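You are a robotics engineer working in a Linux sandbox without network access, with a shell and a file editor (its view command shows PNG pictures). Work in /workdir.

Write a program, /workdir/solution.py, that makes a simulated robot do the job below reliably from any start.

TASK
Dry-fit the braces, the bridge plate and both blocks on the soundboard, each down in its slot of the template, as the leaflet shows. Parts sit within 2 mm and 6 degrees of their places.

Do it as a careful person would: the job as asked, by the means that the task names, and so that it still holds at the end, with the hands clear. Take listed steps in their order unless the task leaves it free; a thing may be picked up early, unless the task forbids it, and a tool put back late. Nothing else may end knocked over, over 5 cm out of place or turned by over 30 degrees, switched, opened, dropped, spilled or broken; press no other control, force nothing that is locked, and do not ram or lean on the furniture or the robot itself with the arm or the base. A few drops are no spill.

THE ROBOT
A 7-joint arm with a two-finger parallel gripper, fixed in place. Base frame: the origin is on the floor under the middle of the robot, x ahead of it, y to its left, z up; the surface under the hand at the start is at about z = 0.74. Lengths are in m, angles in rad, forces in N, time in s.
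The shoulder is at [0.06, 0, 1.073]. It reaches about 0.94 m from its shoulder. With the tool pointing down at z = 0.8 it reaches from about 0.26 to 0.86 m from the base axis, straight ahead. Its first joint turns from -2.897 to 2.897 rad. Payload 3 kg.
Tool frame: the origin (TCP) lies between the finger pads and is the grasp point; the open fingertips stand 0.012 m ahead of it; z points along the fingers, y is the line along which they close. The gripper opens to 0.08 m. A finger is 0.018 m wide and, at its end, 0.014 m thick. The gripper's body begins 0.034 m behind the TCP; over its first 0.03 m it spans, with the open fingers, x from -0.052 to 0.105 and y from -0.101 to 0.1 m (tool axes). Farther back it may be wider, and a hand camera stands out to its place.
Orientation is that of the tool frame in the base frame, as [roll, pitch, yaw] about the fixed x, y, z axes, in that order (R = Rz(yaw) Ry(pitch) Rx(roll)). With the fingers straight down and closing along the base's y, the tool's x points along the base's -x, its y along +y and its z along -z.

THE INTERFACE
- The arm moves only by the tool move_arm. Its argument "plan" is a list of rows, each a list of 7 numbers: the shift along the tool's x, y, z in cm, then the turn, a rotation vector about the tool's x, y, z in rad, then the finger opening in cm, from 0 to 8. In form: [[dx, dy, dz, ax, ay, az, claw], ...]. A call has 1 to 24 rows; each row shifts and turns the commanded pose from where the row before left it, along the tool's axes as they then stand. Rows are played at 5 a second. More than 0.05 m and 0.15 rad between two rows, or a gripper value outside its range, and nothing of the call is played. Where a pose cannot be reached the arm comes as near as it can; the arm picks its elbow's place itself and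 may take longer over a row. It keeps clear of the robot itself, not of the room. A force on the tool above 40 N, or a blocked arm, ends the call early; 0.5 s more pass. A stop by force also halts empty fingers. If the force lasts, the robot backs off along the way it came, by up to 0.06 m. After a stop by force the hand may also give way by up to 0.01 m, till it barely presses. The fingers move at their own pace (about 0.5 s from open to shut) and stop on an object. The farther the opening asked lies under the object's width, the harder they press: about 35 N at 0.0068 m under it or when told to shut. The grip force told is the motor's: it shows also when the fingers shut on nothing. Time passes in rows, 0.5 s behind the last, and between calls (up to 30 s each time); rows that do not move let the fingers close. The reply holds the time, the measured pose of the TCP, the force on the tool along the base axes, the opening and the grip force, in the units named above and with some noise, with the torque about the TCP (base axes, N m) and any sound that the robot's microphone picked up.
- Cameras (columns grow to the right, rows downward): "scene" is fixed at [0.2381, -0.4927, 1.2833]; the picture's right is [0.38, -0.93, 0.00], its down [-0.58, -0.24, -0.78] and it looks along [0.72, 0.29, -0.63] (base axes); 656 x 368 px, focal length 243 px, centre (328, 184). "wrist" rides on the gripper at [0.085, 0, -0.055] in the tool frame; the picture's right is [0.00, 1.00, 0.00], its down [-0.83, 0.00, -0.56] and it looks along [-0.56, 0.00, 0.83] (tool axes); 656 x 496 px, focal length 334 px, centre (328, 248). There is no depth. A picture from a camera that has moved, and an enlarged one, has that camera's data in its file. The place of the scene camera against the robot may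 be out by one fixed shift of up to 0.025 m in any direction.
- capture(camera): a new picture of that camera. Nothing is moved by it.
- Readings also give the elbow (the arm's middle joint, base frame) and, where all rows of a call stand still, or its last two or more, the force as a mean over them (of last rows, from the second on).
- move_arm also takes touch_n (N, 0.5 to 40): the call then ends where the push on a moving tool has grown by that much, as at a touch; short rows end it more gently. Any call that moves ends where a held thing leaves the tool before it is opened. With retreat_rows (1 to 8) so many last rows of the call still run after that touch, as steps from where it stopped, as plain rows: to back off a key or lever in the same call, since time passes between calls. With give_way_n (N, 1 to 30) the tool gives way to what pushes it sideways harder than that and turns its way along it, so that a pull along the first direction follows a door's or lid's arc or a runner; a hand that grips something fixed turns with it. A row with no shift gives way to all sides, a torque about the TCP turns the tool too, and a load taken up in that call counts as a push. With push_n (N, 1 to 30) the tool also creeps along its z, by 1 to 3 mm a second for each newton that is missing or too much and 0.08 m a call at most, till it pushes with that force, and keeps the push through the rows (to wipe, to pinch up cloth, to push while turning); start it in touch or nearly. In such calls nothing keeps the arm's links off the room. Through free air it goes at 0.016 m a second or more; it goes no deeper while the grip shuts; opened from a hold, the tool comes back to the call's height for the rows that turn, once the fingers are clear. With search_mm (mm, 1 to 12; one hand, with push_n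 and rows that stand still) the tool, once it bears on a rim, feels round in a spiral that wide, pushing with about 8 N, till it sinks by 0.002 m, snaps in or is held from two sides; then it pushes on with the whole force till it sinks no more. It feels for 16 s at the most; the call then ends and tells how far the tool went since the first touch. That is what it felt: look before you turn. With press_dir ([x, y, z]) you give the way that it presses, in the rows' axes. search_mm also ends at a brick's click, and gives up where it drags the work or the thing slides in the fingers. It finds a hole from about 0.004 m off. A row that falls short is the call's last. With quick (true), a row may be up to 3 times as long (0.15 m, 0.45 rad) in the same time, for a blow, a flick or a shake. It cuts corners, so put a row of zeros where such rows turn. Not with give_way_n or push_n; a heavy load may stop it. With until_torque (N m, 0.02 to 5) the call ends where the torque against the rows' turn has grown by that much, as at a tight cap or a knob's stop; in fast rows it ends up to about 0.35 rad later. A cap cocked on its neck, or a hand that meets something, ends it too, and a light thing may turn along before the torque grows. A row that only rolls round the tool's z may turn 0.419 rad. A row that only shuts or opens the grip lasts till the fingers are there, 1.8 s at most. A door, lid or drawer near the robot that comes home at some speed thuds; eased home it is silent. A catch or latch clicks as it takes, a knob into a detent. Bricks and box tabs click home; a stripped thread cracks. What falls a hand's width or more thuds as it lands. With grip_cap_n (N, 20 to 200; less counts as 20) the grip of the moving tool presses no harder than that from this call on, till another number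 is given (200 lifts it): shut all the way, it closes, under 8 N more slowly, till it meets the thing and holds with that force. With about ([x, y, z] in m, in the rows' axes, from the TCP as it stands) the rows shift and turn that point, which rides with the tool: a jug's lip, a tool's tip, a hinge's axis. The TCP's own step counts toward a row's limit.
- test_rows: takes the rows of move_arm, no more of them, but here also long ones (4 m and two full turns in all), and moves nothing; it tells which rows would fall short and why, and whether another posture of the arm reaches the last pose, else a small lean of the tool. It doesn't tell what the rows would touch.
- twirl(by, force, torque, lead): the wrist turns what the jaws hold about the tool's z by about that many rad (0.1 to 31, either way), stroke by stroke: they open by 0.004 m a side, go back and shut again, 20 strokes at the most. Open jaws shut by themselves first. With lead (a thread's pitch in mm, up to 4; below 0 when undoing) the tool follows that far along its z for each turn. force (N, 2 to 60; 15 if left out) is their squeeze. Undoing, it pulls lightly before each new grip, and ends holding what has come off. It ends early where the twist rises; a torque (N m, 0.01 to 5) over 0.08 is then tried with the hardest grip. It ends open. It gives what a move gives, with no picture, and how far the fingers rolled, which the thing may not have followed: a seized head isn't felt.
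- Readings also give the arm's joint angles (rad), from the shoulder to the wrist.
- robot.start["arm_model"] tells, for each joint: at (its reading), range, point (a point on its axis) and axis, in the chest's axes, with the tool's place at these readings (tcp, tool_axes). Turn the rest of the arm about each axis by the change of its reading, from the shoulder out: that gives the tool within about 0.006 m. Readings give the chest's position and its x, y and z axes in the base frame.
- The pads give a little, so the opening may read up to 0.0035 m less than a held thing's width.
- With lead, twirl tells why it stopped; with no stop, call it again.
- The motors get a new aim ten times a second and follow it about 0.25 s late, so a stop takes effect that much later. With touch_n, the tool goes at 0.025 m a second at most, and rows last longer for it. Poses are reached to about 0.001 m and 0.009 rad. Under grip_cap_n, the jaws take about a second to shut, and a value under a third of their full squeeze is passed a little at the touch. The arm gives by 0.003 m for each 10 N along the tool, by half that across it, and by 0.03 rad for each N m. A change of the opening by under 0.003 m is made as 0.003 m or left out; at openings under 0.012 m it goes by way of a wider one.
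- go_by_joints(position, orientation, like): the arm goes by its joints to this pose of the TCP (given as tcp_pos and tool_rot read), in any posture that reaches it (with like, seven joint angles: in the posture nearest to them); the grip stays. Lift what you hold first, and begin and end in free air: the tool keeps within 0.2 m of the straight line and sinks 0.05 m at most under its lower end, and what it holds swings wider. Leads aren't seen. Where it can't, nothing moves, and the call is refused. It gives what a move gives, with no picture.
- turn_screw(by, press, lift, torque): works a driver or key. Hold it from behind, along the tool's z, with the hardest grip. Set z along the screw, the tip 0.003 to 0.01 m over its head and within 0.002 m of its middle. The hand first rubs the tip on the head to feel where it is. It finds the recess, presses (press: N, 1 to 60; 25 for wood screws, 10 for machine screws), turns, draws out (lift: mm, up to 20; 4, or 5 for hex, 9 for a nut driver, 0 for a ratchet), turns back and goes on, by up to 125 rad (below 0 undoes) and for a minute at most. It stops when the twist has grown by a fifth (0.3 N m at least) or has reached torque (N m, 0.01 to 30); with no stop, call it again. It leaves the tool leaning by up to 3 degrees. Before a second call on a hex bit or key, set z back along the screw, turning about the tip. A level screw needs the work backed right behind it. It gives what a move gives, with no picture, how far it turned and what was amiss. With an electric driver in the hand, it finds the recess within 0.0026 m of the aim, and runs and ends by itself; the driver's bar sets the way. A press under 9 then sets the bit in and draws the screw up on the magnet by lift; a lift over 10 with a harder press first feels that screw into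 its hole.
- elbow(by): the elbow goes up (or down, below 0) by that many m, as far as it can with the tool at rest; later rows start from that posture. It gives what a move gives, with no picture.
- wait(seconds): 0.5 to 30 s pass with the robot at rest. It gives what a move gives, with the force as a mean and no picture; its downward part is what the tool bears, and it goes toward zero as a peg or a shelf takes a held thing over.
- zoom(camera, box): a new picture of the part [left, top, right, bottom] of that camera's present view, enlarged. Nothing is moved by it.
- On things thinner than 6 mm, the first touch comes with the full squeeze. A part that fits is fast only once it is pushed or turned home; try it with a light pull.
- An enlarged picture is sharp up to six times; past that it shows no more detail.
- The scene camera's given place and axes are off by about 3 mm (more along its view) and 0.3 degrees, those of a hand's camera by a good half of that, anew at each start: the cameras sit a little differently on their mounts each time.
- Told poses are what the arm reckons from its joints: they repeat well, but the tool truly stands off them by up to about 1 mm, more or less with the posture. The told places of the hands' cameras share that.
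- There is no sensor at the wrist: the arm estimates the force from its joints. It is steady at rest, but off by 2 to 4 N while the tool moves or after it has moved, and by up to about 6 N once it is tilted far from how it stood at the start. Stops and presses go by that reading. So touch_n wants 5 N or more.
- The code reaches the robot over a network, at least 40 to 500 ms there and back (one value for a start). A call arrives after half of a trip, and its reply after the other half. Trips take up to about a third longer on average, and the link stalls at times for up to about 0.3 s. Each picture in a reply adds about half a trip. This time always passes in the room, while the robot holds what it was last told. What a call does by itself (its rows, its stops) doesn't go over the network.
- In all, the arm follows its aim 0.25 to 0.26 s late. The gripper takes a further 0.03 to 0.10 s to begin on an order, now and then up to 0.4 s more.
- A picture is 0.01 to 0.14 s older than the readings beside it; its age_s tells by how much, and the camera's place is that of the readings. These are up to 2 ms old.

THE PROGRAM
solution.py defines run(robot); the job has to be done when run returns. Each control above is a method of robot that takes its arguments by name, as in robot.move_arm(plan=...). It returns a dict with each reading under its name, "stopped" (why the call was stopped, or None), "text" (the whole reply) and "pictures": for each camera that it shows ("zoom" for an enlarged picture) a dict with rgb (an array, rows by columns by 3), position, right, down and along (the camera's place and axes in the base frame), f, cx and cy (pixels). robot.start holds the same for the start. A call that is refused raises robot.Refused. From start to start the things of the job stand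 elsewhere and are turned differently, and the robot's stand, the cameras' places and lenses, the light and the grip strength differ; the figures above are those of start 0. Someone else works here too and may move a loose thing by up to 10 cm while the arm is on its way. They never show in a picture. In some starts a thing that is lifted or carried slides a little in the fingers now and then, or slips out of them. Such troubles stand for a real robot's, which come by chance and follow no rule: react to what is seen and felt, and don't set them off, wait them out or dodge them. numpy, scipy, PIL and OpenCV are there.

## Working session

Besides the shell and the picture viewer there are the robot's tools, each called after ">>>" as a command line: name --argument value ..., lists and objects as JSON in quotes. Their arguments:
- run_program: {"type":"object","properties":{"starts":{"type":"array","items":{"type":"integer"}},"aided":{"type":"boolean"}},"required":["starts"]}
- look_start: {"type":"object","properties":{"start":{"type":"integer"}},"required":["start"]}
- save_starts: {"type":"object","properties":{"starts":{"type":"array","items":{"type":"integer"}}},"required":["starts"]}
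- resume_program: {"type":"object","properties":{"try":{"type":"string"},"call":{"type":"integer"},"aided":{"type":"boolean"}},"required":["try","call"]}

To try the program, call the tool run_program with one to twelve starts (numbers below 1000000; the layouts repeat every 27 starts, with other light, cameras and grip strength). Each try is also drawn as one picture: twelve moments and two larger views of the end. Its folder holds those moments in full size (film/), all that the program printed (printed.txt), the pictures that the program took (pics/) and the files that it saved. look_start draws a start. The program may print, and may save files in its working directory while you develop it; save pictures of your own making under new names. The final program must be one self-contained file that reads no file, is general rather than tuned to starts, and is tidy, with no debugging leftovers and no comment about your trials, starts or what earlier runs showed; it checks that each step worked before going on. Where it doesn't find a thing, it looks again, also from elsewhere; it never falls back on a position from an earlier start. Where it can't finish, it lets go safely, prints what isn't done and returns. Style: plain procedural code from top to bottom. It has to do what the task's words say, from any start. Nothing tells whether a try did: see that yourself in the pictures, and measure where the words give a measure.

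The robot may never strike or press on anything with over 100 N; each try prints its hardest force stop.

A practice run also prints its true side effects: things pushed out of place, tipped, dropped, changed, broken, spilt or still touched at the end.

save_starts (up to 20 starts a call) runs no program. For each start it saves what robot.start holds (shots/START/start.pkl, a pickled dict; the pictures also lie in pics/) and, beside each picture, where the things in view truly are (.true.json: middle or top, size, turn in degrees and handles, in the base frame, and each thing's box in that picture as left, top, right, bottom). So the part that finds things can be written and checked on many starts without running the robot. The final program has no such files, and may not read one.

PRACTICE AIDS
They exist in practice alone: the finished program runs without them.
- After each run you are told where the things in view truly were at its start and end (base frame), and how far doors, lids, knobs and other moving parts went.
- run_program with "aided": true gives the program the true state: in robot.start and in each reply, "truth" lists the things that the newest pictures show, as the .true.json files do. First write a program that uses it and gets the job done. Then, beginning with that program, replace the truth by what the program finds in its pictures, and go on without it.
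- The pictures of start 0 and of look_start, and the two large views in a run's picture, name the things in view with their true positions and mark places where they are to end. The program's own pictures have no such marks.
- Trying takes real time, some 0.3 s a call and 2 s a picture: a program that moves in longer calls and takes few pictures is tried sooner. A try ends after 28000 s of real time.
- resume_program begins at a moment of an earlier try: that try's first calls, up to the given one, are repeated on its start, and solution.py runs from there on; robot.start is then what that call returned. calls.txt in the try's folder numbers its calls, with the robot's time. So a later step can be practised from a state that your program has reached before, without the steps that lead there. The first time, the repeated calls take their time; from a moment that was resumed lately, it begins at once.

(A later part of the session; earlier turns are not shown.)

>>> run_program --starts '[4,9,2,23,7,8,10,18,19,24,26,25]' --aided true

```text
start 4: the program ran to its end; ended at 785 s after 314 calls; force stops 1, the hardest at 40 N; side effects: none; picture: runs/047_start4/film.png
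truly, at the start (base frame, m): lower cross brace middle [0.682, 0.192, 0.748], turned 4.0 degrees; upper cross brace middle [0.674, 0.253, 0.747], turned 2.0 degrees; transverse bar middle [0.71, 0.305, 0.747], turned 1.0 degrees; long tone bar middle [0.68, 0.341, 0.746], turned -5.0 degrees; short tone bar middle [0.626, 0.413, 0.746], turned 6.0 degrees; finger brace middle [0.563, -0.344, 0.746], turned 27.0 degrees; finger brace middle [0.689, -0.351, 0.746], turned -8.0 degrees; finger brace middle [0.516, -0.388, 0.746], turned 11.0 degrees; finger brace middle [0.633, -0.396, 0.746], turned 2.0 degrees; finger brace middle [0.489, -0.317, 0.746], turned -17.0 degrees; finger brace middle [0.644, -0.43, 0.746], turned -2.0 degrees; cedar brace middle [0.479, -0.481, 0.745], turned -17.0 degrees; cedar brace middle [0.726, -0.447, 0.745], turned 6.0 degrees; cedar brace middle [0.603, -0.474, 0.745], turned 26.0 degrees; cedar brace middle [0.755, -0.545, 0.745], turned -25.0 degrees; neck block middle [0.822, -0.367, 0.774], turned -119.0 degrees
truly, at the end (base frame, m): lower cross brace middle [0.635, -0.055, 0.768], turned -45.0 degrees; upper cross brace middle [0.695, -0.055, 0.768], turned -135.0 degrees; transverse bar middle [0.665, -0.207, 0.768], turned 0.0 degrees; long tone bar middle [0.67, 0.042, 0.767], turned 13.0 degrees; short tone bar middle [0.641, 0.069, 0.767], turned 13.0 degrees; finger brace middle [0.614, -0.08, 0.767], turned 45.0 degrees; finger brace middle [0.585, -0.051, 0.767], turned 45.0 degrees; finger brace middle [0.717, -0.08, 0.767], turned -45.0 degrees; finger brace middle [0.744, -0.051, 0.767], turned -45.0 degrees; finger brace middle [0.557, -0.022, 0.767], turned 44.0 degrees; finger brace middle [0.772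, -0.023, 0.767], turned -45.0 degrees; cedar brace middle [0.717, -0.176, 0.766], turned -90.0 degrees; cedar brace middle [0.722, -0.238, 0.766], turned 0.0 degrees; cedar brace middle [0.613, -0.175, 0.766], turned 90.0 degrees; cedar brace middle [0.755, -0.545, 0.745], turned -25.0 degrees; neck block middle [0.822, -0.367, 0.774], turned -119.0 degrees
Not fitted: cedar brace, neck block, tail block

start 9: the program ran to its end; ended at 900 s after 344 calls; force stops 0; side effects: none; picture: runs/047_start9/film.png
truly, at the start (base frame, m): lower cross brace middle [0.577, 0.233, 0.748], turned -3.0 degrees; upper cross brace middle [0.689, 0.181, 0.747], turned 0.0 degrees; transverse bar middle [0.713, 0.267, 0.747], turned 1.0 degrees; long tone bar middle [0.788, 0.342, 0.746], turned -2.0 degrees; finger brace middle [0.443, -0.239, 0.746], turned 36.0 degrees; finger brace middle [0.619, -0.343, 0.746], turned -28.0 degrees; finger brace middle [0.58, -0.4, 0.746], turned 3.0 degrees; finger brace middle [0.7, -0.379, 0.746], turned 23.0 degrees; finger brace middle [0.521, -0.447, 0.746], turned 3.0 degrees; finger brace middle [0.624, -0.431, 0.746], turned -5.0 degrees; cedar brace middle [0.443, -0.387, 0.745], turned -22.0 degrees; cedar brace middle [0.628, -0.461, 0.745], turned 12.0 degrees; cedar brace middle [0.498, -0.486, 0.745], turned -3.0 degrees; cedar brace middle [0.704, -0.552, 0.745], turned 33.0 degrees; neck block middle [0.777, -0.344, 0.774], turned -106.0 degrees; tail block middle [0.78, -0.408, 0.774], turned -88.0 degrees
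truly, at the end (base frame, m): lower cross brace middle [0.635, -0.055, 0.768], turned -45.0 degrees; upper cross brace middle [0.695, -0.055, 0.768], turned -135.0 degrees; transverse bar middle [0.665, -0.207, 0.768], turned 0.0 degrees; long tone bar middle [0.669, 0.041, 0.767], turned 13.0 degrees; short tone bar middle [0.641, 0.069, 0.767], turned 13.0 degrees; finger brace middle [0.557, -0.023, 0.767], turned 45.0 degrees; finger brace middle [0.586, -0.051, 0.767], turned 46.0 degrees; finger brace middle [0.716, -0.079, 0.767], turned -45.0 degrees; finger brace middle [0.613, -0.08, 0.767], turned 45.0 degrees; finger brace middle [0.772, -0.023, 0.767], turned -45.0 degrees; finger brace middle [0.745, -0.051, 0.767], turned 135.0 degrees; cedar brace middle [0.722, -0.238, 0.766], turned 0.0 degrees; cedar brace middle [0.613, -0.176, 0.766], turned 90.0 degrees; cedar brace middle [0.717, -0.176, 0.766], turned -90.0 degrees; cedar brace middle [0.608, -0.238, 0.766], turned 0.0 degrees; neck block middle [0.665, -0.257, 0.795], turned -90.0 degrees
All parts sit in their slots.

start 2: the program ran to its end; ended at 968 s after 391 calls; force stops 0; side effects: none; picture: runs/047_start2/film.png
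truly, at the start (base frame, m): lower cross brace middle [0.684, 0.303, 0.748], turned 4.0 degrees; upper cross brace middle [0.737, 0.347, 0.747], turned 4.0 degrees; transverse bar middle [0.689, 0.386, 0.747], turned -3.0 degrees; long tone bar middle [0.814, 0.429, 0.746], turned 9.0 degrees; short tone bar middle [0.682, 0.508, 0.746], turned -18.0 degrees; finger brace middle [0.447, -0.199, 0.746], turned 8.0 degrees; finger brace middle [0.728, -0.251, 0.746], turned -20.0 degrees; finger brace middle [0.642, -0.236, 0.746], turned 13.0 degrees; finger brace middle [0.579, -0.281, 0.746], turned 17.0 degrees; finger brace middle [0.548, -0.316, 0.746], turned -14.0 degrees; finger brace middle [0.75, -0.353, 0.746], turned -3.0 degrees; cedar brace middle [0.459, -0.258, 0.745], turned 19.0 degrees; cedar brace middle [0.722, -0.321, 0.745], turned -21.0 degrees; cedar brace middle [0.47, -0.331, 0.745], turned -7.0 degrees; cedar brace middle [0.595, -0.367, 0.745], turned -33.0 degrees; neck block middle [0.801, -0.234, 0.774], turned -82.0 degrees
truly, at the end (base frame, m): lower cross brace middle [0.634, 0.045, 0.768], turned -45.0 degrees; upper cross brace middle [0.694, 0.045, 0.768], turned -135.0 degrees; transverse bar middle [0.665, -0.107, 0.768], turned 0.0 degrees; long tone bar middle [0.67, 0.141, 0.767], turned 13.0 degrees; short tone bar middle [0.641, 0.169, 0.767], turned 13.0 degrees; finger brace middle [0.585, 0.049, 0.767], turned 45.0 degrees; finger brace middle [0.716, 0.02, 0.767], turned -45.0 degrees; finger brace middle [0.613, 0.02, 0.767], turned 45.0 degrees; finger brace middle [0.557, 0.077, 0.767], turned -135.0 degrees; finger brace middle [0.744, 0.049, 0.767], turned 135.0 degrees; finger brace middle [0.773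, 0.077, 0.767], turned -45.0 degrees; cedar brace middle [0.722, -0.138, 0.766], turned 0.0 degrees; cedar brace middle [0.613, -0.076, 0.766], turned -90.0 degrees; cedar brace middle [0.717, -0.076, 0.766], turned -90.0 degrees; cedar brace middle [0.608, -0.138, 0.766], turned 0.0 degrees; neck block middle [0.665, -0.157, 0.795], turned -90.0 degrees
All parts sit in their slots.

start 23: the program ran to its end; ended at 1043 s after 423 calls; force stops 3, the hardest at 40 N; side effects: none; picture: runs/047_start23/film.png
truly, at the start (base frame, m): lower cross brace middle [0.725, 0.187, 0.748], turned -2.0 degrees; upper cross brace middle [0.629, 0.244, 0.747], turned 2.0 degrees; transverse bar middle [0.712, 0.288, 0.747], turned 0.0 degrees; long tone bar middle [0.741, 0.322, 0.746], turned 5.0 degrees; short tone bar middle [0.682, 0.415, 0.746], turned -14.0 degrees; finger brace middle [0.527, -0.357, 0.746], turned 8.0 degrees; finger brace middle [0.599, -0.337, 0.746], turned -24.0 degrees; finger brace middle [0.507, -0.32, 0.746], turned -8.0 degrees; finger brace middle [0.708, -0.395, 0.746], turned 7.0 degrees; finger brace middle [0.665, -0.455, 0.746], turned -9.0 degrees; finger brace middle [0.611, -0.394, 0.746], turned -6.0 degrees; cedar brace middle [0.47, -0.414, 0.745], turned -22.0 degrees; cedar brace middle [0.58, -0.461, 0.745], turned -21.0 degrees; cedar brace middle [0.481, -0.473, 0.745], turned -33.0 degrees; cedar brace middle [0.616, -0.538, 0.745], turned 20.0 degrees; neck block middle [0.73, -0.343, 0.774], turned -98.0 degrees
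truly, at the end (base frame, m): lower cross brace middle [0.635, -0.055, 0.768], turned -45.0 degrees; upper cross brace middle [0.695, -0.054, 0.768], turned -135.0 degrees; transverse bar middle [0.665, -0.207, 0.768], turned 0.0 degrees; long tone bar middle [0.669, 0.042, 0.767], turned 13.0 degrees; short tone bar middle [0.641, 0.069, 0.767], turned 13.0 degrees; finger brace middle [0.716, -0.079, 0.767], turned -45.0 degrees; finger brace middle [0.613, -0.08, 0.767], turned 45.0 degrees; finger brace middle [0.557, -0.023, 0.767], turned 45.0 degrees; finger brace middle [0.585, -0.051, 0.767], turned 45.0 degrees; finger brace middle [0.773, -0.023, 0.767], turned -45.0 degrees; finger brace middle [0.744, -0.051, 0.767], turned -45.0 degrees; cedar brace middle [0.608, -0.237, 0.766], turned 0.0 degrees; cedar brace middle [0.722, -0.237, 0.766], turned 0.0 degrees; cedar brace middle [0.613, -0.176, 0.766], turned -90.0 degrees; cedar brace middle [0.717, -0.176, 0.766], turned 90.0 degrees; neck block middle [0.665, -0.256, 0.795], turned -90.0 degrees
All parts sit in their slots.

start 7: the program ran to its end; ended at 780 s after 351 calls; force stops 0; side effects: none; picture: runs/047_start7/film.png
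truly, at the start (base frame, m): lower cross brace middle [0.692, 0.189, 0.748], turned -2.0 degrees; upper cross brace middle [0.641, 0.244, 0.747], turned 2.0 degrees; transverse bar middle [0.729, 0.3, 0.747], turned 0.0 degrees; long tone bar middle [0.653, 0.339, 0.746], turned 2.0 degrees; short tone bar middle [0.646, 0.391, 0.746], turned 11.0 degrees; finger brace middle [0.452, -0.223, 0.746], turned -10.0 degrees; finger brace middle [0.683, -0.344, 0.746], turned 27.0 degrees; finger brace middle [0.517, -0.341, 0.746], turned -24.0 degrees; finger brace middle [0.58, -0.388, 0.746], turned 4.0 degrees; finger brace middle [0.463, -0.394, 0.746], turned 13.0 degrees; finger brace middle [0.696, -0.398, 0.746], turned 2.0 degrees; cedar brace middle [0.475, -0.434, 0.745], turned -13.0 degrees; cedar brace middle [0.64, -0.478, 0.745], turned -13.0 degrees; cedar brace middle [0.544, -0.493, 0.745], turned -26.0 degrees; cedar brace middle [0.754, -0.527, 0.745], turned -11.0 degrees; neck block middle [0.793, -0.354, 0.774], turned -94.0 degrees
truly, at the end (base frame, m): lower cross brace middle [0.635, -0.055, 0.768], turned -45.0 degrees; upper cross brace middle [0.695, -0.055, 0.768], turned -135.0 degrees; transverse bar middle [0.665, -0.207, 0.768], turned 0.0 degrees; long tone bar middle [0.67, 0.041, 0.767], turned 13.0 degrees; short tone bar middle [0.641, 0.069, 0.767], turned 13.0 degrees; finger brace middle [0.557, -0.023, 0.767], turned 45.0 degrees; finger brace middle [0.613, -0.08, 0.767], turned 46.0 degrees; finger brace middle [0.585, -0.051, 0.767], turned 45.0 degrees; finger brace middle [0.716, -0.079, 0.767], turned -45.0 degrees; finger brace middle [0.772, -0.023, 0.767], turned -45.0 degrees; finger brace middle [0.744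, -0.051, 0.767], turned -45.0 degrees; cedar brace middle [0.722, -0.238, 0.766], turned 0.0 degrees; cedar brace middle [0.613, -0.176, 0.766], turned -90.0 degrees; cedar brace middle [0.717, -0.176, 0.766], turned -90.0 degrees; cedar brace middle [0.608, -0.238, 0.766], turned 1.0 degrees; neck block middle [0.665, -0.257, 0.795], turned -90.0 degrees
All parts sit in their slots.

start 8: the program ran to its end; ended at 808 s after 325 calls; force stops 0; side effects: none; picture: runs/047_start8/film.png
truly, at the start (base frame, m): lower cross brace middle [0.688, 0.192, 0.748], turned -6.0 degrees; upper cross brace middle [0.707, 0.244, 0.747], turned -5.0 degrees; transverse bar middle [0.555, 0.293, 0.747], turned 0.0 degrees; long tone bar middle [0.717, 0.334, 0.746], turned -8.0 degrees; short tone bar middle [0.742, 0.292, 0.746], turned 6.0 degrees; finger brace middle [0.496, -0.36, 0.746], turned -22.0 degrees; finger brace middle [0.615, -0.341, 0.746], turned 11.0 degrees; finger brace middle [0.54, -0.398, 0.746], turned -11.0 degrees; finger brace middle [0.712, -0.337, 0.746], turned 0.0 degrees; finger brace middle [0.484, -0.322, 0.746], turned -1.0 degrees; finger brace middle [0.627, -0.388, 0.746], turned 9.0 degrees; cedar brace middle [0.593, -0.475, 0.745], turned -10.0 degrees; cedar brace middle [0.654, -0.483, 0.745], turned 2.0 degrees; cedar brace middle [0.584, -0.536, 0.745], turned -28.0 degrees; cedar brace middle [0.638, -0.534, 0.745], turned -14.0 degrees; neck block middle [0.814, -0.332, 0.774], turned -79.0 degrees
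truly, at the end (base frame, m): lower cross brace middle [0.635, -0.055, 0.768], turned -45.0 degrees; upper cross brace middle [0.695, -0.055, 0.768], turned -135.0 degrees; transverse bar middle [0.665, -0.207, 0.768], turned 0.0 degrees; long tone bar middle [0.67, 0.041, 0.767], turned 13.0 degrees; short tone bar middle [0.641, 0.069, 0.767], turned 13.0 degrees; finger brace middle [0.716, -0.079, 0.767], turned -45.0 degrees; finger brace middle [0.613, -0.079, 0.767], turned 45.0 degrees; finger brace middle [0.773, -0.023, 0.767], turned -45.0 degrees; finger brace middle [0.586, -0.051, 0.767], turned 45.0 degrees; finger brace middle [0.557, -0.023, 0.767], turned 45.0 degrees; finger brace middle [0.744, -0.051, 0.767], turned -45.0 degrees; cedar brace middle [0.609, -0.238, 0.766], turned 0.0 degrees; cedar brace middle [0.722, -0.238, 0.766], turned 0.0 degrees; cedar brace middle [0.717, -0.176, 0.766], turned -90.0 degrees; cedar brace middle [0.613, -0.175, 0.766], turned -90.0 degrees; neck block middle [0.665, -0.256, 0.795], turned -90.0 degrees
All parts sit in their slots.

start 10: the program ran to its end; ended at 1076 s after 395 calls; force stops 0; side effects: none; picture: runs/047_start10/film.png
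truly, at the start (base frame, m): lower cross brace middle [0.716, 0.203, 0.748], turned -5.0 degrees; upper cross brace middle [0.672, 0.257, 0.747], turned 2.0 degrees; transverse bar middle [0.666, 0.295, 0.747], turned 2.0 degrees; long tone bar middle [0.69, 0.332, 0.746], turned -3.0 degrees; short tone bar middle [0.634, 0.402, 0.746], turned -4.0 degrees; finger brace middle [0.534, -0.353, 0.746], turned -6.0 degrees; finger brace middle [0.63, -0.342, 0.746], turned 21.0 degrees; finger brace middle [0.558, -0.4, 0.746], turned 4.0 degrees; finger brace middle [0.703, -0.379, 0.746], turned 25.0 degrees; finger brace middle [0.454, -0.405, 0.746], turned 37.0 degrees; finger brace middle [0.776, -0.348, 0.746], turned -8.0 degrees; cedar brace middle [0.513, -0.472, 0.745], turned 15.0 degrees; cedar brace middle [0.761, -0.387, 0.745], turned 32.0 degrees; cedar brace middle [0.56, -0.52, 0.745], turned -38.0 degrees; cedar brace middle [0.638, -0.544, 0.745], turned 32.0 degrees; neck block middle [0.87, -0.334, 0.774], turned -86.0 degrees
truly, at the end (base frame, m): lower cross brace middle [0.635, -0.055, 0.768], turned -45.0 degrees; upper cross brace middle [0.695, -0.055, 0.768], turned -135.0 degrees; transverse bar middle [0.666, -0.207, 0.768], turned 0.0 degrees; long tone bar middle [0.67, 0.041, 0.767], turned 13.0 degrees; short tone bar middle [0.641, 0.069, 0.767], turned 13.0 degrees; finger brace middle [0.716, -0.079, 0.767], turned -45.0 degrees; finger brace middle [0.585, -0.052, 0.767], turned 45.0 degrees; finger brace middle [0.745, -0.051, 0.767], turned -45.0 degrees; finger brace middle [0.613, -0.079, 0.767], turned 45.0 degrees; finger brace middle [0.773, -0.023, 0.767], turned -45.0 degrees; finger brace middle [0.557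, -0.023, 0.767], turned 45.0 degrees; cedar brace middle [0.613, -0.176, 0.766], turned 90.0 degrees; cedar brace middle [0.608, -0.238, 0.766], turned 0.0 degrees; cedar brace middle [0.718, -0.176, 0.766], turned -90.0 degrees; cedar brace middle [0.722, -0.238, 0.766], turned 1.0 degrees; neck block middle [0.87, -0.334, 0.774], turned -86.0 degrees
Not fitted: neck block, tail block

start 18: the program ran to its end; ended at 835 s after 358 calls; force stops 0; side effects: none; picture: runs/047_start18/film.png
truly, at the start (base frame, m): lower cross brace middle [0.57, 0.201, 0.748], turned 2.0 degrees; upper cross brace middle [0.595, 0.246, 0.747], turned -6.0 degrees; transverse bar middle [0.689, 0.292, 0.747], turned 0.0 degrees; long tone bar middle [0.666, 0.33, 0.746], turned -8.0 degrees; short tone bar middle [0.661, 0.403, 0.746], turned -18.0 degrees; finger brace middle [0.489, -0.316, 0.746], turned -20.0 degrees; finger brace middle [0.652, -0.359, 0.746], turned 9.0 degrees; finger brace middle [0.518, -0.386, 0.746], turned 34.0 degrees; finger brace middle [0.631, -0.393, 0.746], turned 2.0 degrees; finger brace middle [0.457, -0.373, 0.746], turned 20.0 degrees; finger brace middle [0.677, -0.427, 0.746], turned -11.0 degrees; cedar brace middle [0.518, -0.502, 0.745], turned -7.0 degrees; cedar brace middle [0.728, -0.383, 0.745], turned 23.0 degrees; cedar brace middle [0.445, -0.472, 0.745], turned 12.0 degrees; cedar brace middle [0.574, -0.472, 0.745], turned -28.0 degrees; neck block middle [0.845, -0.36, 0.774], turned -102.0 degrees
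truly, at the end (base frame, m): lower cross brace middle [0.634, -0.055, 0.768], turned -45.0 degrees; upper cross brace middle [0.694, -0.055, 0.768], turned -135.0 degrees; transverse bar middle [0.665, -0.206, 0.768], turned 0.0 degrees; long tone bar middle [0.67, 0.041, 0.767], turned 13.0 degrees; short tone bar middle [0.641, 0.069, 0.767], turned 13.0 degrees; finger brace middle [0.557, -0.023, 0.767], turned 45.0 degrees; finger brace middle [0.585, -0.051, 0.767], turned 45.0 degrees; finger brace middle [0.745, -0.052, 0.767], turned -45.0 degrees; finger brace middle [0.717, -0.079, 0.767], turned -45.0 degrees; finger brace middle [0.614, -0.08, 0.767], turned 45.0 degrees; finger brace middle [0.773, -0.022, 0.767], turned -45.0 degrees; cedar brace middle [0.717, -0.175, 0.766], turned -90.0 degrees; cedar brace middle [0.609, -0.238, 0.766], turned 0.0 degrees; cedar brace middle [0.722, -0.237, 0.766], turned 0.0 degrees; cedar brace middle [0.613, -0.175, 0.766], turned -90.0 degrees; neck block middle [0.665, -0.257, 0.795], turned -90.0 degrees
All parts sit in their slots.

start 19: the program ran to its end; ended at 843 s after 344 calls; force stops 0; side effects: none; picture: runs/047_start19/film.png
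truly, at the start (base frame, m): lower cross brace middle [0.638, 0.196, 0.748], turned -3.0 degrees; upper cross brace middle [0.671, 0.243, 0.747], turned 0.0 degrees; transverse bar middle [0.642, 0.292, 0.747], turned -4.0 degrees; long tone bar middle [0.653, 0.339, 0.746], turned -1.0 degrees; short tone bar middle [0.747, 0.407, 0.746], turned 3.0 degrees; finger brace middle [0.45, -0.249, 0.746], turned 7.0 degrees; finger brace middle [0.74, -0.357, 0.746], turned 17.0 degrees; finger brace middle [0.565, -0.39, 0.746], turned -17.0 degrees; finger brace middle [0.67, -0.342, 0.746], turned 30.0 degrees; finger brace middle [0.533, -0.341, 0.746], turned 10.0 degrees; cedar brace middle [0.453, -0.442, 0.745], turned -18.0 degrees; cedar brace middle [0.713, -0.414, 0.745], turned 16.0 degrees; neck block middle [0.841, -0.34, 0.774], turned -102.0 degrees; tail block middle [0.842, -0.403, 0.774], turned -122.0 degrees; bridge plate middle [0.762, -0.476, 0.755], turned -103.0 degrees
truly, at the end (base frame, m): lower cross brace middle [0.635, -0.055, 0.768], turned -45.0 degrees; upper cross brace middle [0.695, -0.055, 0.768], turned -135.0 degrees; transverse bar middle [0.665, -0.206, 0.768], turned 0.0 degrees; long tone bar middle [0.67, 0.042, 0.767], turned 13.0 degrees; short tone bar middle [0.641, 0.069, 0.767], turned 13.0 degrees; finger brace middle [0.557, -0.023, 0.767], turned 46.0 degrees; finger brace middle [0.716, -0.079, 0.767], turned -45.0 degrees; finger brace middle [0.744, -0.051, 0.767], turned -45.0 degrees; finger brace middle [0.613, -0.079, 0.767], turned 45.0 degrees; finger brace middle [0.585, -0.051, 0.767], turned 45.0 degrees; finger brace middle [0.773, -0.022, 0.767], turned -45.0 degrees; cedar brace middle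 [0.722, -0.238, 0.766], turned 0.0 degrees; cedar brace middle [0.609, -0.238, 0.766], turned 0.0 degrees; cedar brace middle [0.613, -0.176, 0.766], turned 90.0 degrees; cedar brace middle [0.718, -0.175, 0.766], turned -90.0 degrees; neck block middle [0.665, -0.257, 0.795], turned -90.0 degrees
All parts sit in their slots.

start 24: the program ran to its end; ended at 327 s after 39 calls; force stops 0; side effects: none; picture: runs/047_start24/film.png
truly, at the start (base frame, m): lower cross brace middle [0.749, 0.216, 0.748], turned 0.0 degrees; upper cross brace middle [0.742, 0.254, 0.747], turned 2.0 degrees; transverse bar middle [0.638, 0.297, 0.747], turned 3.0 degrees; long tone bar middle [0.677, 0.342, 0.746], turned 4.0 degrees; short tone bar middle [0.634, 0.395, 0.746], turned 24.0 degrees; finger brace middle [0.547, -0.337, 0.746], turned -33.0 degrees; finger brace middle [0.615, -0.352, 0.746], turned -8.0 degrees; finger brace middle [0.457, -0.37, 0.746], turned 6.0 degrees; finger brace middle [0.609, -0.324, 0.746], turned 5.0 degrees; finger brace middle [0.648, -0.476, 0.746], turned 29.0 degrees; finger brace middle [0.608, -0.432, 0.746], turned 19.0 degrees; cedar brace middle [0.479, -0.429, 0.745], turned -26.0 degrees; cedar brace middle [0.755, -0.387, 0.745], turned 32.0 degrees; cedar brace middle [0.455, -0.47, 0.745], turned 22.0 degrees; cedar brace middle [0.59, -0.549, 0.745], turned -28.0 degrees; neck block middle [0.864, -0.324, 0.774], turned -101.0 degrees
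truly, at the end (base frame, m): lower cross brace middle [0.749, 0.216, 0.748], turned 0.0 degrees; upper cross brace middle [0.742, 0.254, 0.747], turned 2.0 degrees; transverse bar middle [0.638, 0.297, 0.747], turned 3.0 degrees; long tone bar middle [0.677, 0.342, 0.746], turned 4.0 degrees; short tone bar middle [0.634, 0.395, 0.746], turned 24.0 degrees; finger brace middle [0.547, -0.337, 0.746], turned -33.0 degrees; finger brace middle [0.615, -0.352, 0.746], turned -8.0 degrees; finger brace middle [0.457, -0.37, 0.746], turned 6.0 degrees; finger brace middle [0.609, -0.324, 0.746], turned 5.0 degrees; finger brace middle [0.648, -0.476, 0.746], turned 29.0 degrees; finger brace middle [0.608, -0.432, 0.746], turned 19.0 degrees; cedar brace middle [0.479, -0.429, 0.745], turned -26.0 degrees; cedar brace middle [0.755, -0.387, 0.745], turned 32.0 degrees; cedar brace middle [0.455, -0.47, 0.745], turned 22.0 degrees; cedar brace middle [0.59, -0.549, 0.745], turned -28.0 degrees; neck block middle [0.864, -0.324, 0.774], turned -101.0 degrees
Not fitted: bridge plate, lower cross brace, upper cross brace, long tone bar, short tone bar, finger brace, finger brace, finger brace, finger brace, finger brace, finger brace, transverse bar, cedar brace, cedar brace, cedar brace, cedar brace, neck block, tail block

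start 26: the program ran to its end; ended at 1142 s after 464 calls; force stops 0; side effects: none; picture: runs/047_start26/film.png
truly, at the start (base frame, m): lower cross brace middle [0.602, 0.188, 0.748], turned 1.0 degrees; upper cross brace middle [0.681, 0.239, 0.747], turned -2.0 degrees; transverse bar middle [0.595, 0.284, 0.747], turned 0.0 degrees; long tone bar middle [0.7, 0.326, 0.746], turned 0.0 degrees; short tone bar middle [0.554, 0.357, 0.746], turned -2.0 degrees; finger brace middle [0.465, -0.334, 0.746], turned 8.0 degrees; finger brace middle [0.745, -0.357, 0.746], turned 34.0 degrees; finger brace middle [0.586, -0.399, 0.746], turned -1.0 degrees; finger brace middle [0.611, -0.37, 0.746], turned 4.0 degrees; finger brace middle [0.507, -0.395, 0.746], turned 16.0 degrees; finger brace middle [0.619, -0.441, 0.746], turned -20.0 degrees; cedar brace middle [0.487, -0.463, 0.745], turned 24.0 degrees; cedar brace middle [0.655, -0.479, 0.745], turned 13.0 degrees; cedar brace middle [0.526, -0.533, 0.745], turned -18.0 degrees; cedar brace middle [0.54, -0.472, 0.745], turned -29.0 degrees; neck block middle [0.822, -0.367, 0.774], turned -60.0 degrees
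truly, at the end (base frame, m): lower cross brace middle [0.635, -0.055, 0.768], turned -45.0 degrees; upper cross brace middle [0.695, -0.055, 0.768], turned -135.0 degrees; transverse bar middle [0.665, -0.207, 0.768], turned 0.0 degrees; long tone bar middle [0.67, 0.041, 0.767], turned 13.0 degrees; short tone bar middle [0.641, 0.069, 0.767], turned 13.0 degrees; finger brace middle [0.585, -0.051, 0.767], turned 45.0 degrees; finger brace middle [0.558, -0.023, 0.767], turned 45.0 degrees; finger brace middle [0.716, -0.08, 0.767], turned 135.0 degrees; finger brace middle [0.614, -0.079, 0.767], turned 46.0 degrees; finger brace middle [0.745, -0.051, 0.767], turned -45.0 degrees; finger brace middle [0.772, -0.023, 0.767], turned -45.0 degrees; cedar brace middle [0.722, -0.238, 0.766], turned 1.0 degrees; cedar brace middle [0.613, -0.176, 0.766], turned 90.0 degrees; cedar brace middle [0.717, -0.176, 0.766], turned -90.0 degrees; cedar brace middle [0.608, -0.238, 0.766], turned 0.0 degrees; neck block middle [0.665, -0.257, 0.795], turned -90.0 degrees
All parts sit in their slots.

start 25: the program ran to its end; ended at 899 s after 345 calls; force stops 0; side effects: none; picture: runs/047_start25/film.png
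truly, at the start (base frame, m): lower cross brace middle [0.651, 0.187, 0.748], turned 1.0 degrees; upper cross brace middle [0.672, 0.253, 0.747], turned 0.0 degrees; transverse bar middle [0.666, 0.3, 0.747], turned -3.0 degrees; long tone bar middle [0.697, 0.341, 0.746], turned -4.0 degrees; short tone bar middle [0.714, 0.415, 0.746], turned 23.0 degrees; finger brace middle [0.526, -0.344, 0.746], turned 4.0 degrees; finger brace middle [0.614, -0.352, 0.746], turned -7.0 degrees; finger brace middle [0.457, -0.283, 0.746], turned 7.0 degrees; finger brace middle [0.747, -0.416, 0.746], turned -29.0 degrees; finger brace middle [0.444, -0.352, 0.746], turned -3.0 degrees; finger brace middle [0.561, -0.41, 0.746], turned -24.0 degrees; cedar brace middle [0.585, -0.472, 0.745], turned 0.0 degrees; cedar brace middle [0.649, -0.452, 0.745], turned -2.0 degrees; cedar brace middle [0.465, -0.418, 0.745], turned 15.0 degrees; cedar brace middle [0.615, -0.526, 0.745], turned 16.0 degrees; neck block middle [0.746, -0.362, 0.774], turned -85.0 degrees
truly, at the end (base frame, m): lower cross brace middle [0.635, -0.056, 0.768], turned -45.0 degrees; upper cross brace middle [0.695, -0.055, 0.768], turned -135.0 degrees; transverse bar middle [0.665, -0.207, 0.768], turned 0.0 degrees; long tone bar middle [0.67, 0.041, 0.767], turned 13.0 degrees; short tone bar middle [0.641, 0.069, 0.767], turned 13.0 degrees; finger brace middle [0.614, -0.079, 0.767], turned 44.0 degrees; finger brace middle [0.745, -0.051, 0.767], turned -45.0 degrees; finger brace middle [0.585, -0.052, 0.767], turned 45.0 degrees; finger brace middle [0.557, -0.023, 0.767], turned 45.0 degrees; finger brace middle [0.716, -0.079, 0.767], turned -45.0 degrees; finger brace middle [0.773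, -0.024, 0.767], turned -45.0 degrees; cedar brace middle [0.613, -0.176, 0.766], turned -90.0 degrees; cedar brace middle [0.722, -0.238, 0.766], turned 0.0 degrees; cedar brace middle [0.608, -0.238, 0.766], turned 0.0 degrees; cedar brace middle [0.717, -0.176, 0.766], turned 90.0 degrees; neck block middle [0.665, -0.257, 0.795], turned -90.0 degrees
All parts sit in their slots.
```

```bash
cd /workdir; python3 dev/sm.py 150 'runs/047_start4' 'runs/047_start10' 'runs/047_start24' 2>&1 | cut -c1-900 | head -60
```

```text
(no output)
```

```bash
cd /workdir; cat dev/sm.py
```

```text
"""Compact summary of a try: slots with anything unusual in full, the rest as one figure."""
import sys,re,glob
for run in sys.argv[2:]:
  for d in sorted(glob.glob(f'/workdir/runs/{run}')):
    L=[l.rstrip() for l in open(d+'/log.txt') if not l.startswith(('    #','board','  stray'))]
    L=[l for l in L if not l.startswith('STOP<3: it sank')]
    t=' '.join(L).replace('  pic ','p')
    t=re.sub(r'-0\.0\b','0',t); t=re.sub(r'\b0\.0\b','0',t)
    parts=t.split('slot (')[1:]
    ok=[];print('==',d.split('/')[-1])
    for i,p in enumerate(parts):
        if p.startswith("'end"):
            bad=re.findall(r'seated (\w+\s?\w*) +T\(([^)]*)\)',p)
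            bad=sorted({b for b in bad if not re.search(r'z0/[01] t[01]$',b[1].replace('-0','0'))})
            print('  end bad:',bad, p[-12:]); continue
        odd=re.search('TROUBLE|FAILED|no plan|not conf|found|STOP|replanned|CRASH',p) or p.count('feel')>1 or p.count('held')>1
        m=re.findall(r'seated .*?T\(([^)]*)\) \[[^\]]*\] ([\d.]+) ([\d.]+) ([\d.]+)',p)
        if odd or not m or float(m[-1][1])>1.4 or not re.search(r'z0/[01] t[01]$',m[-1][0].replace('-0','0')):
            print('  %d ('%i+re.sub(r'plan (\w+) \w* ?\w* ?\[([-\d.]+) [^|]*\| ([^\]]*)\]',r'plan \1[\2|\3]',p)[:int(sys.argv[1])])
        else: ok.append(m[-1][1])
    print('  ok',' '.join(ok))
```

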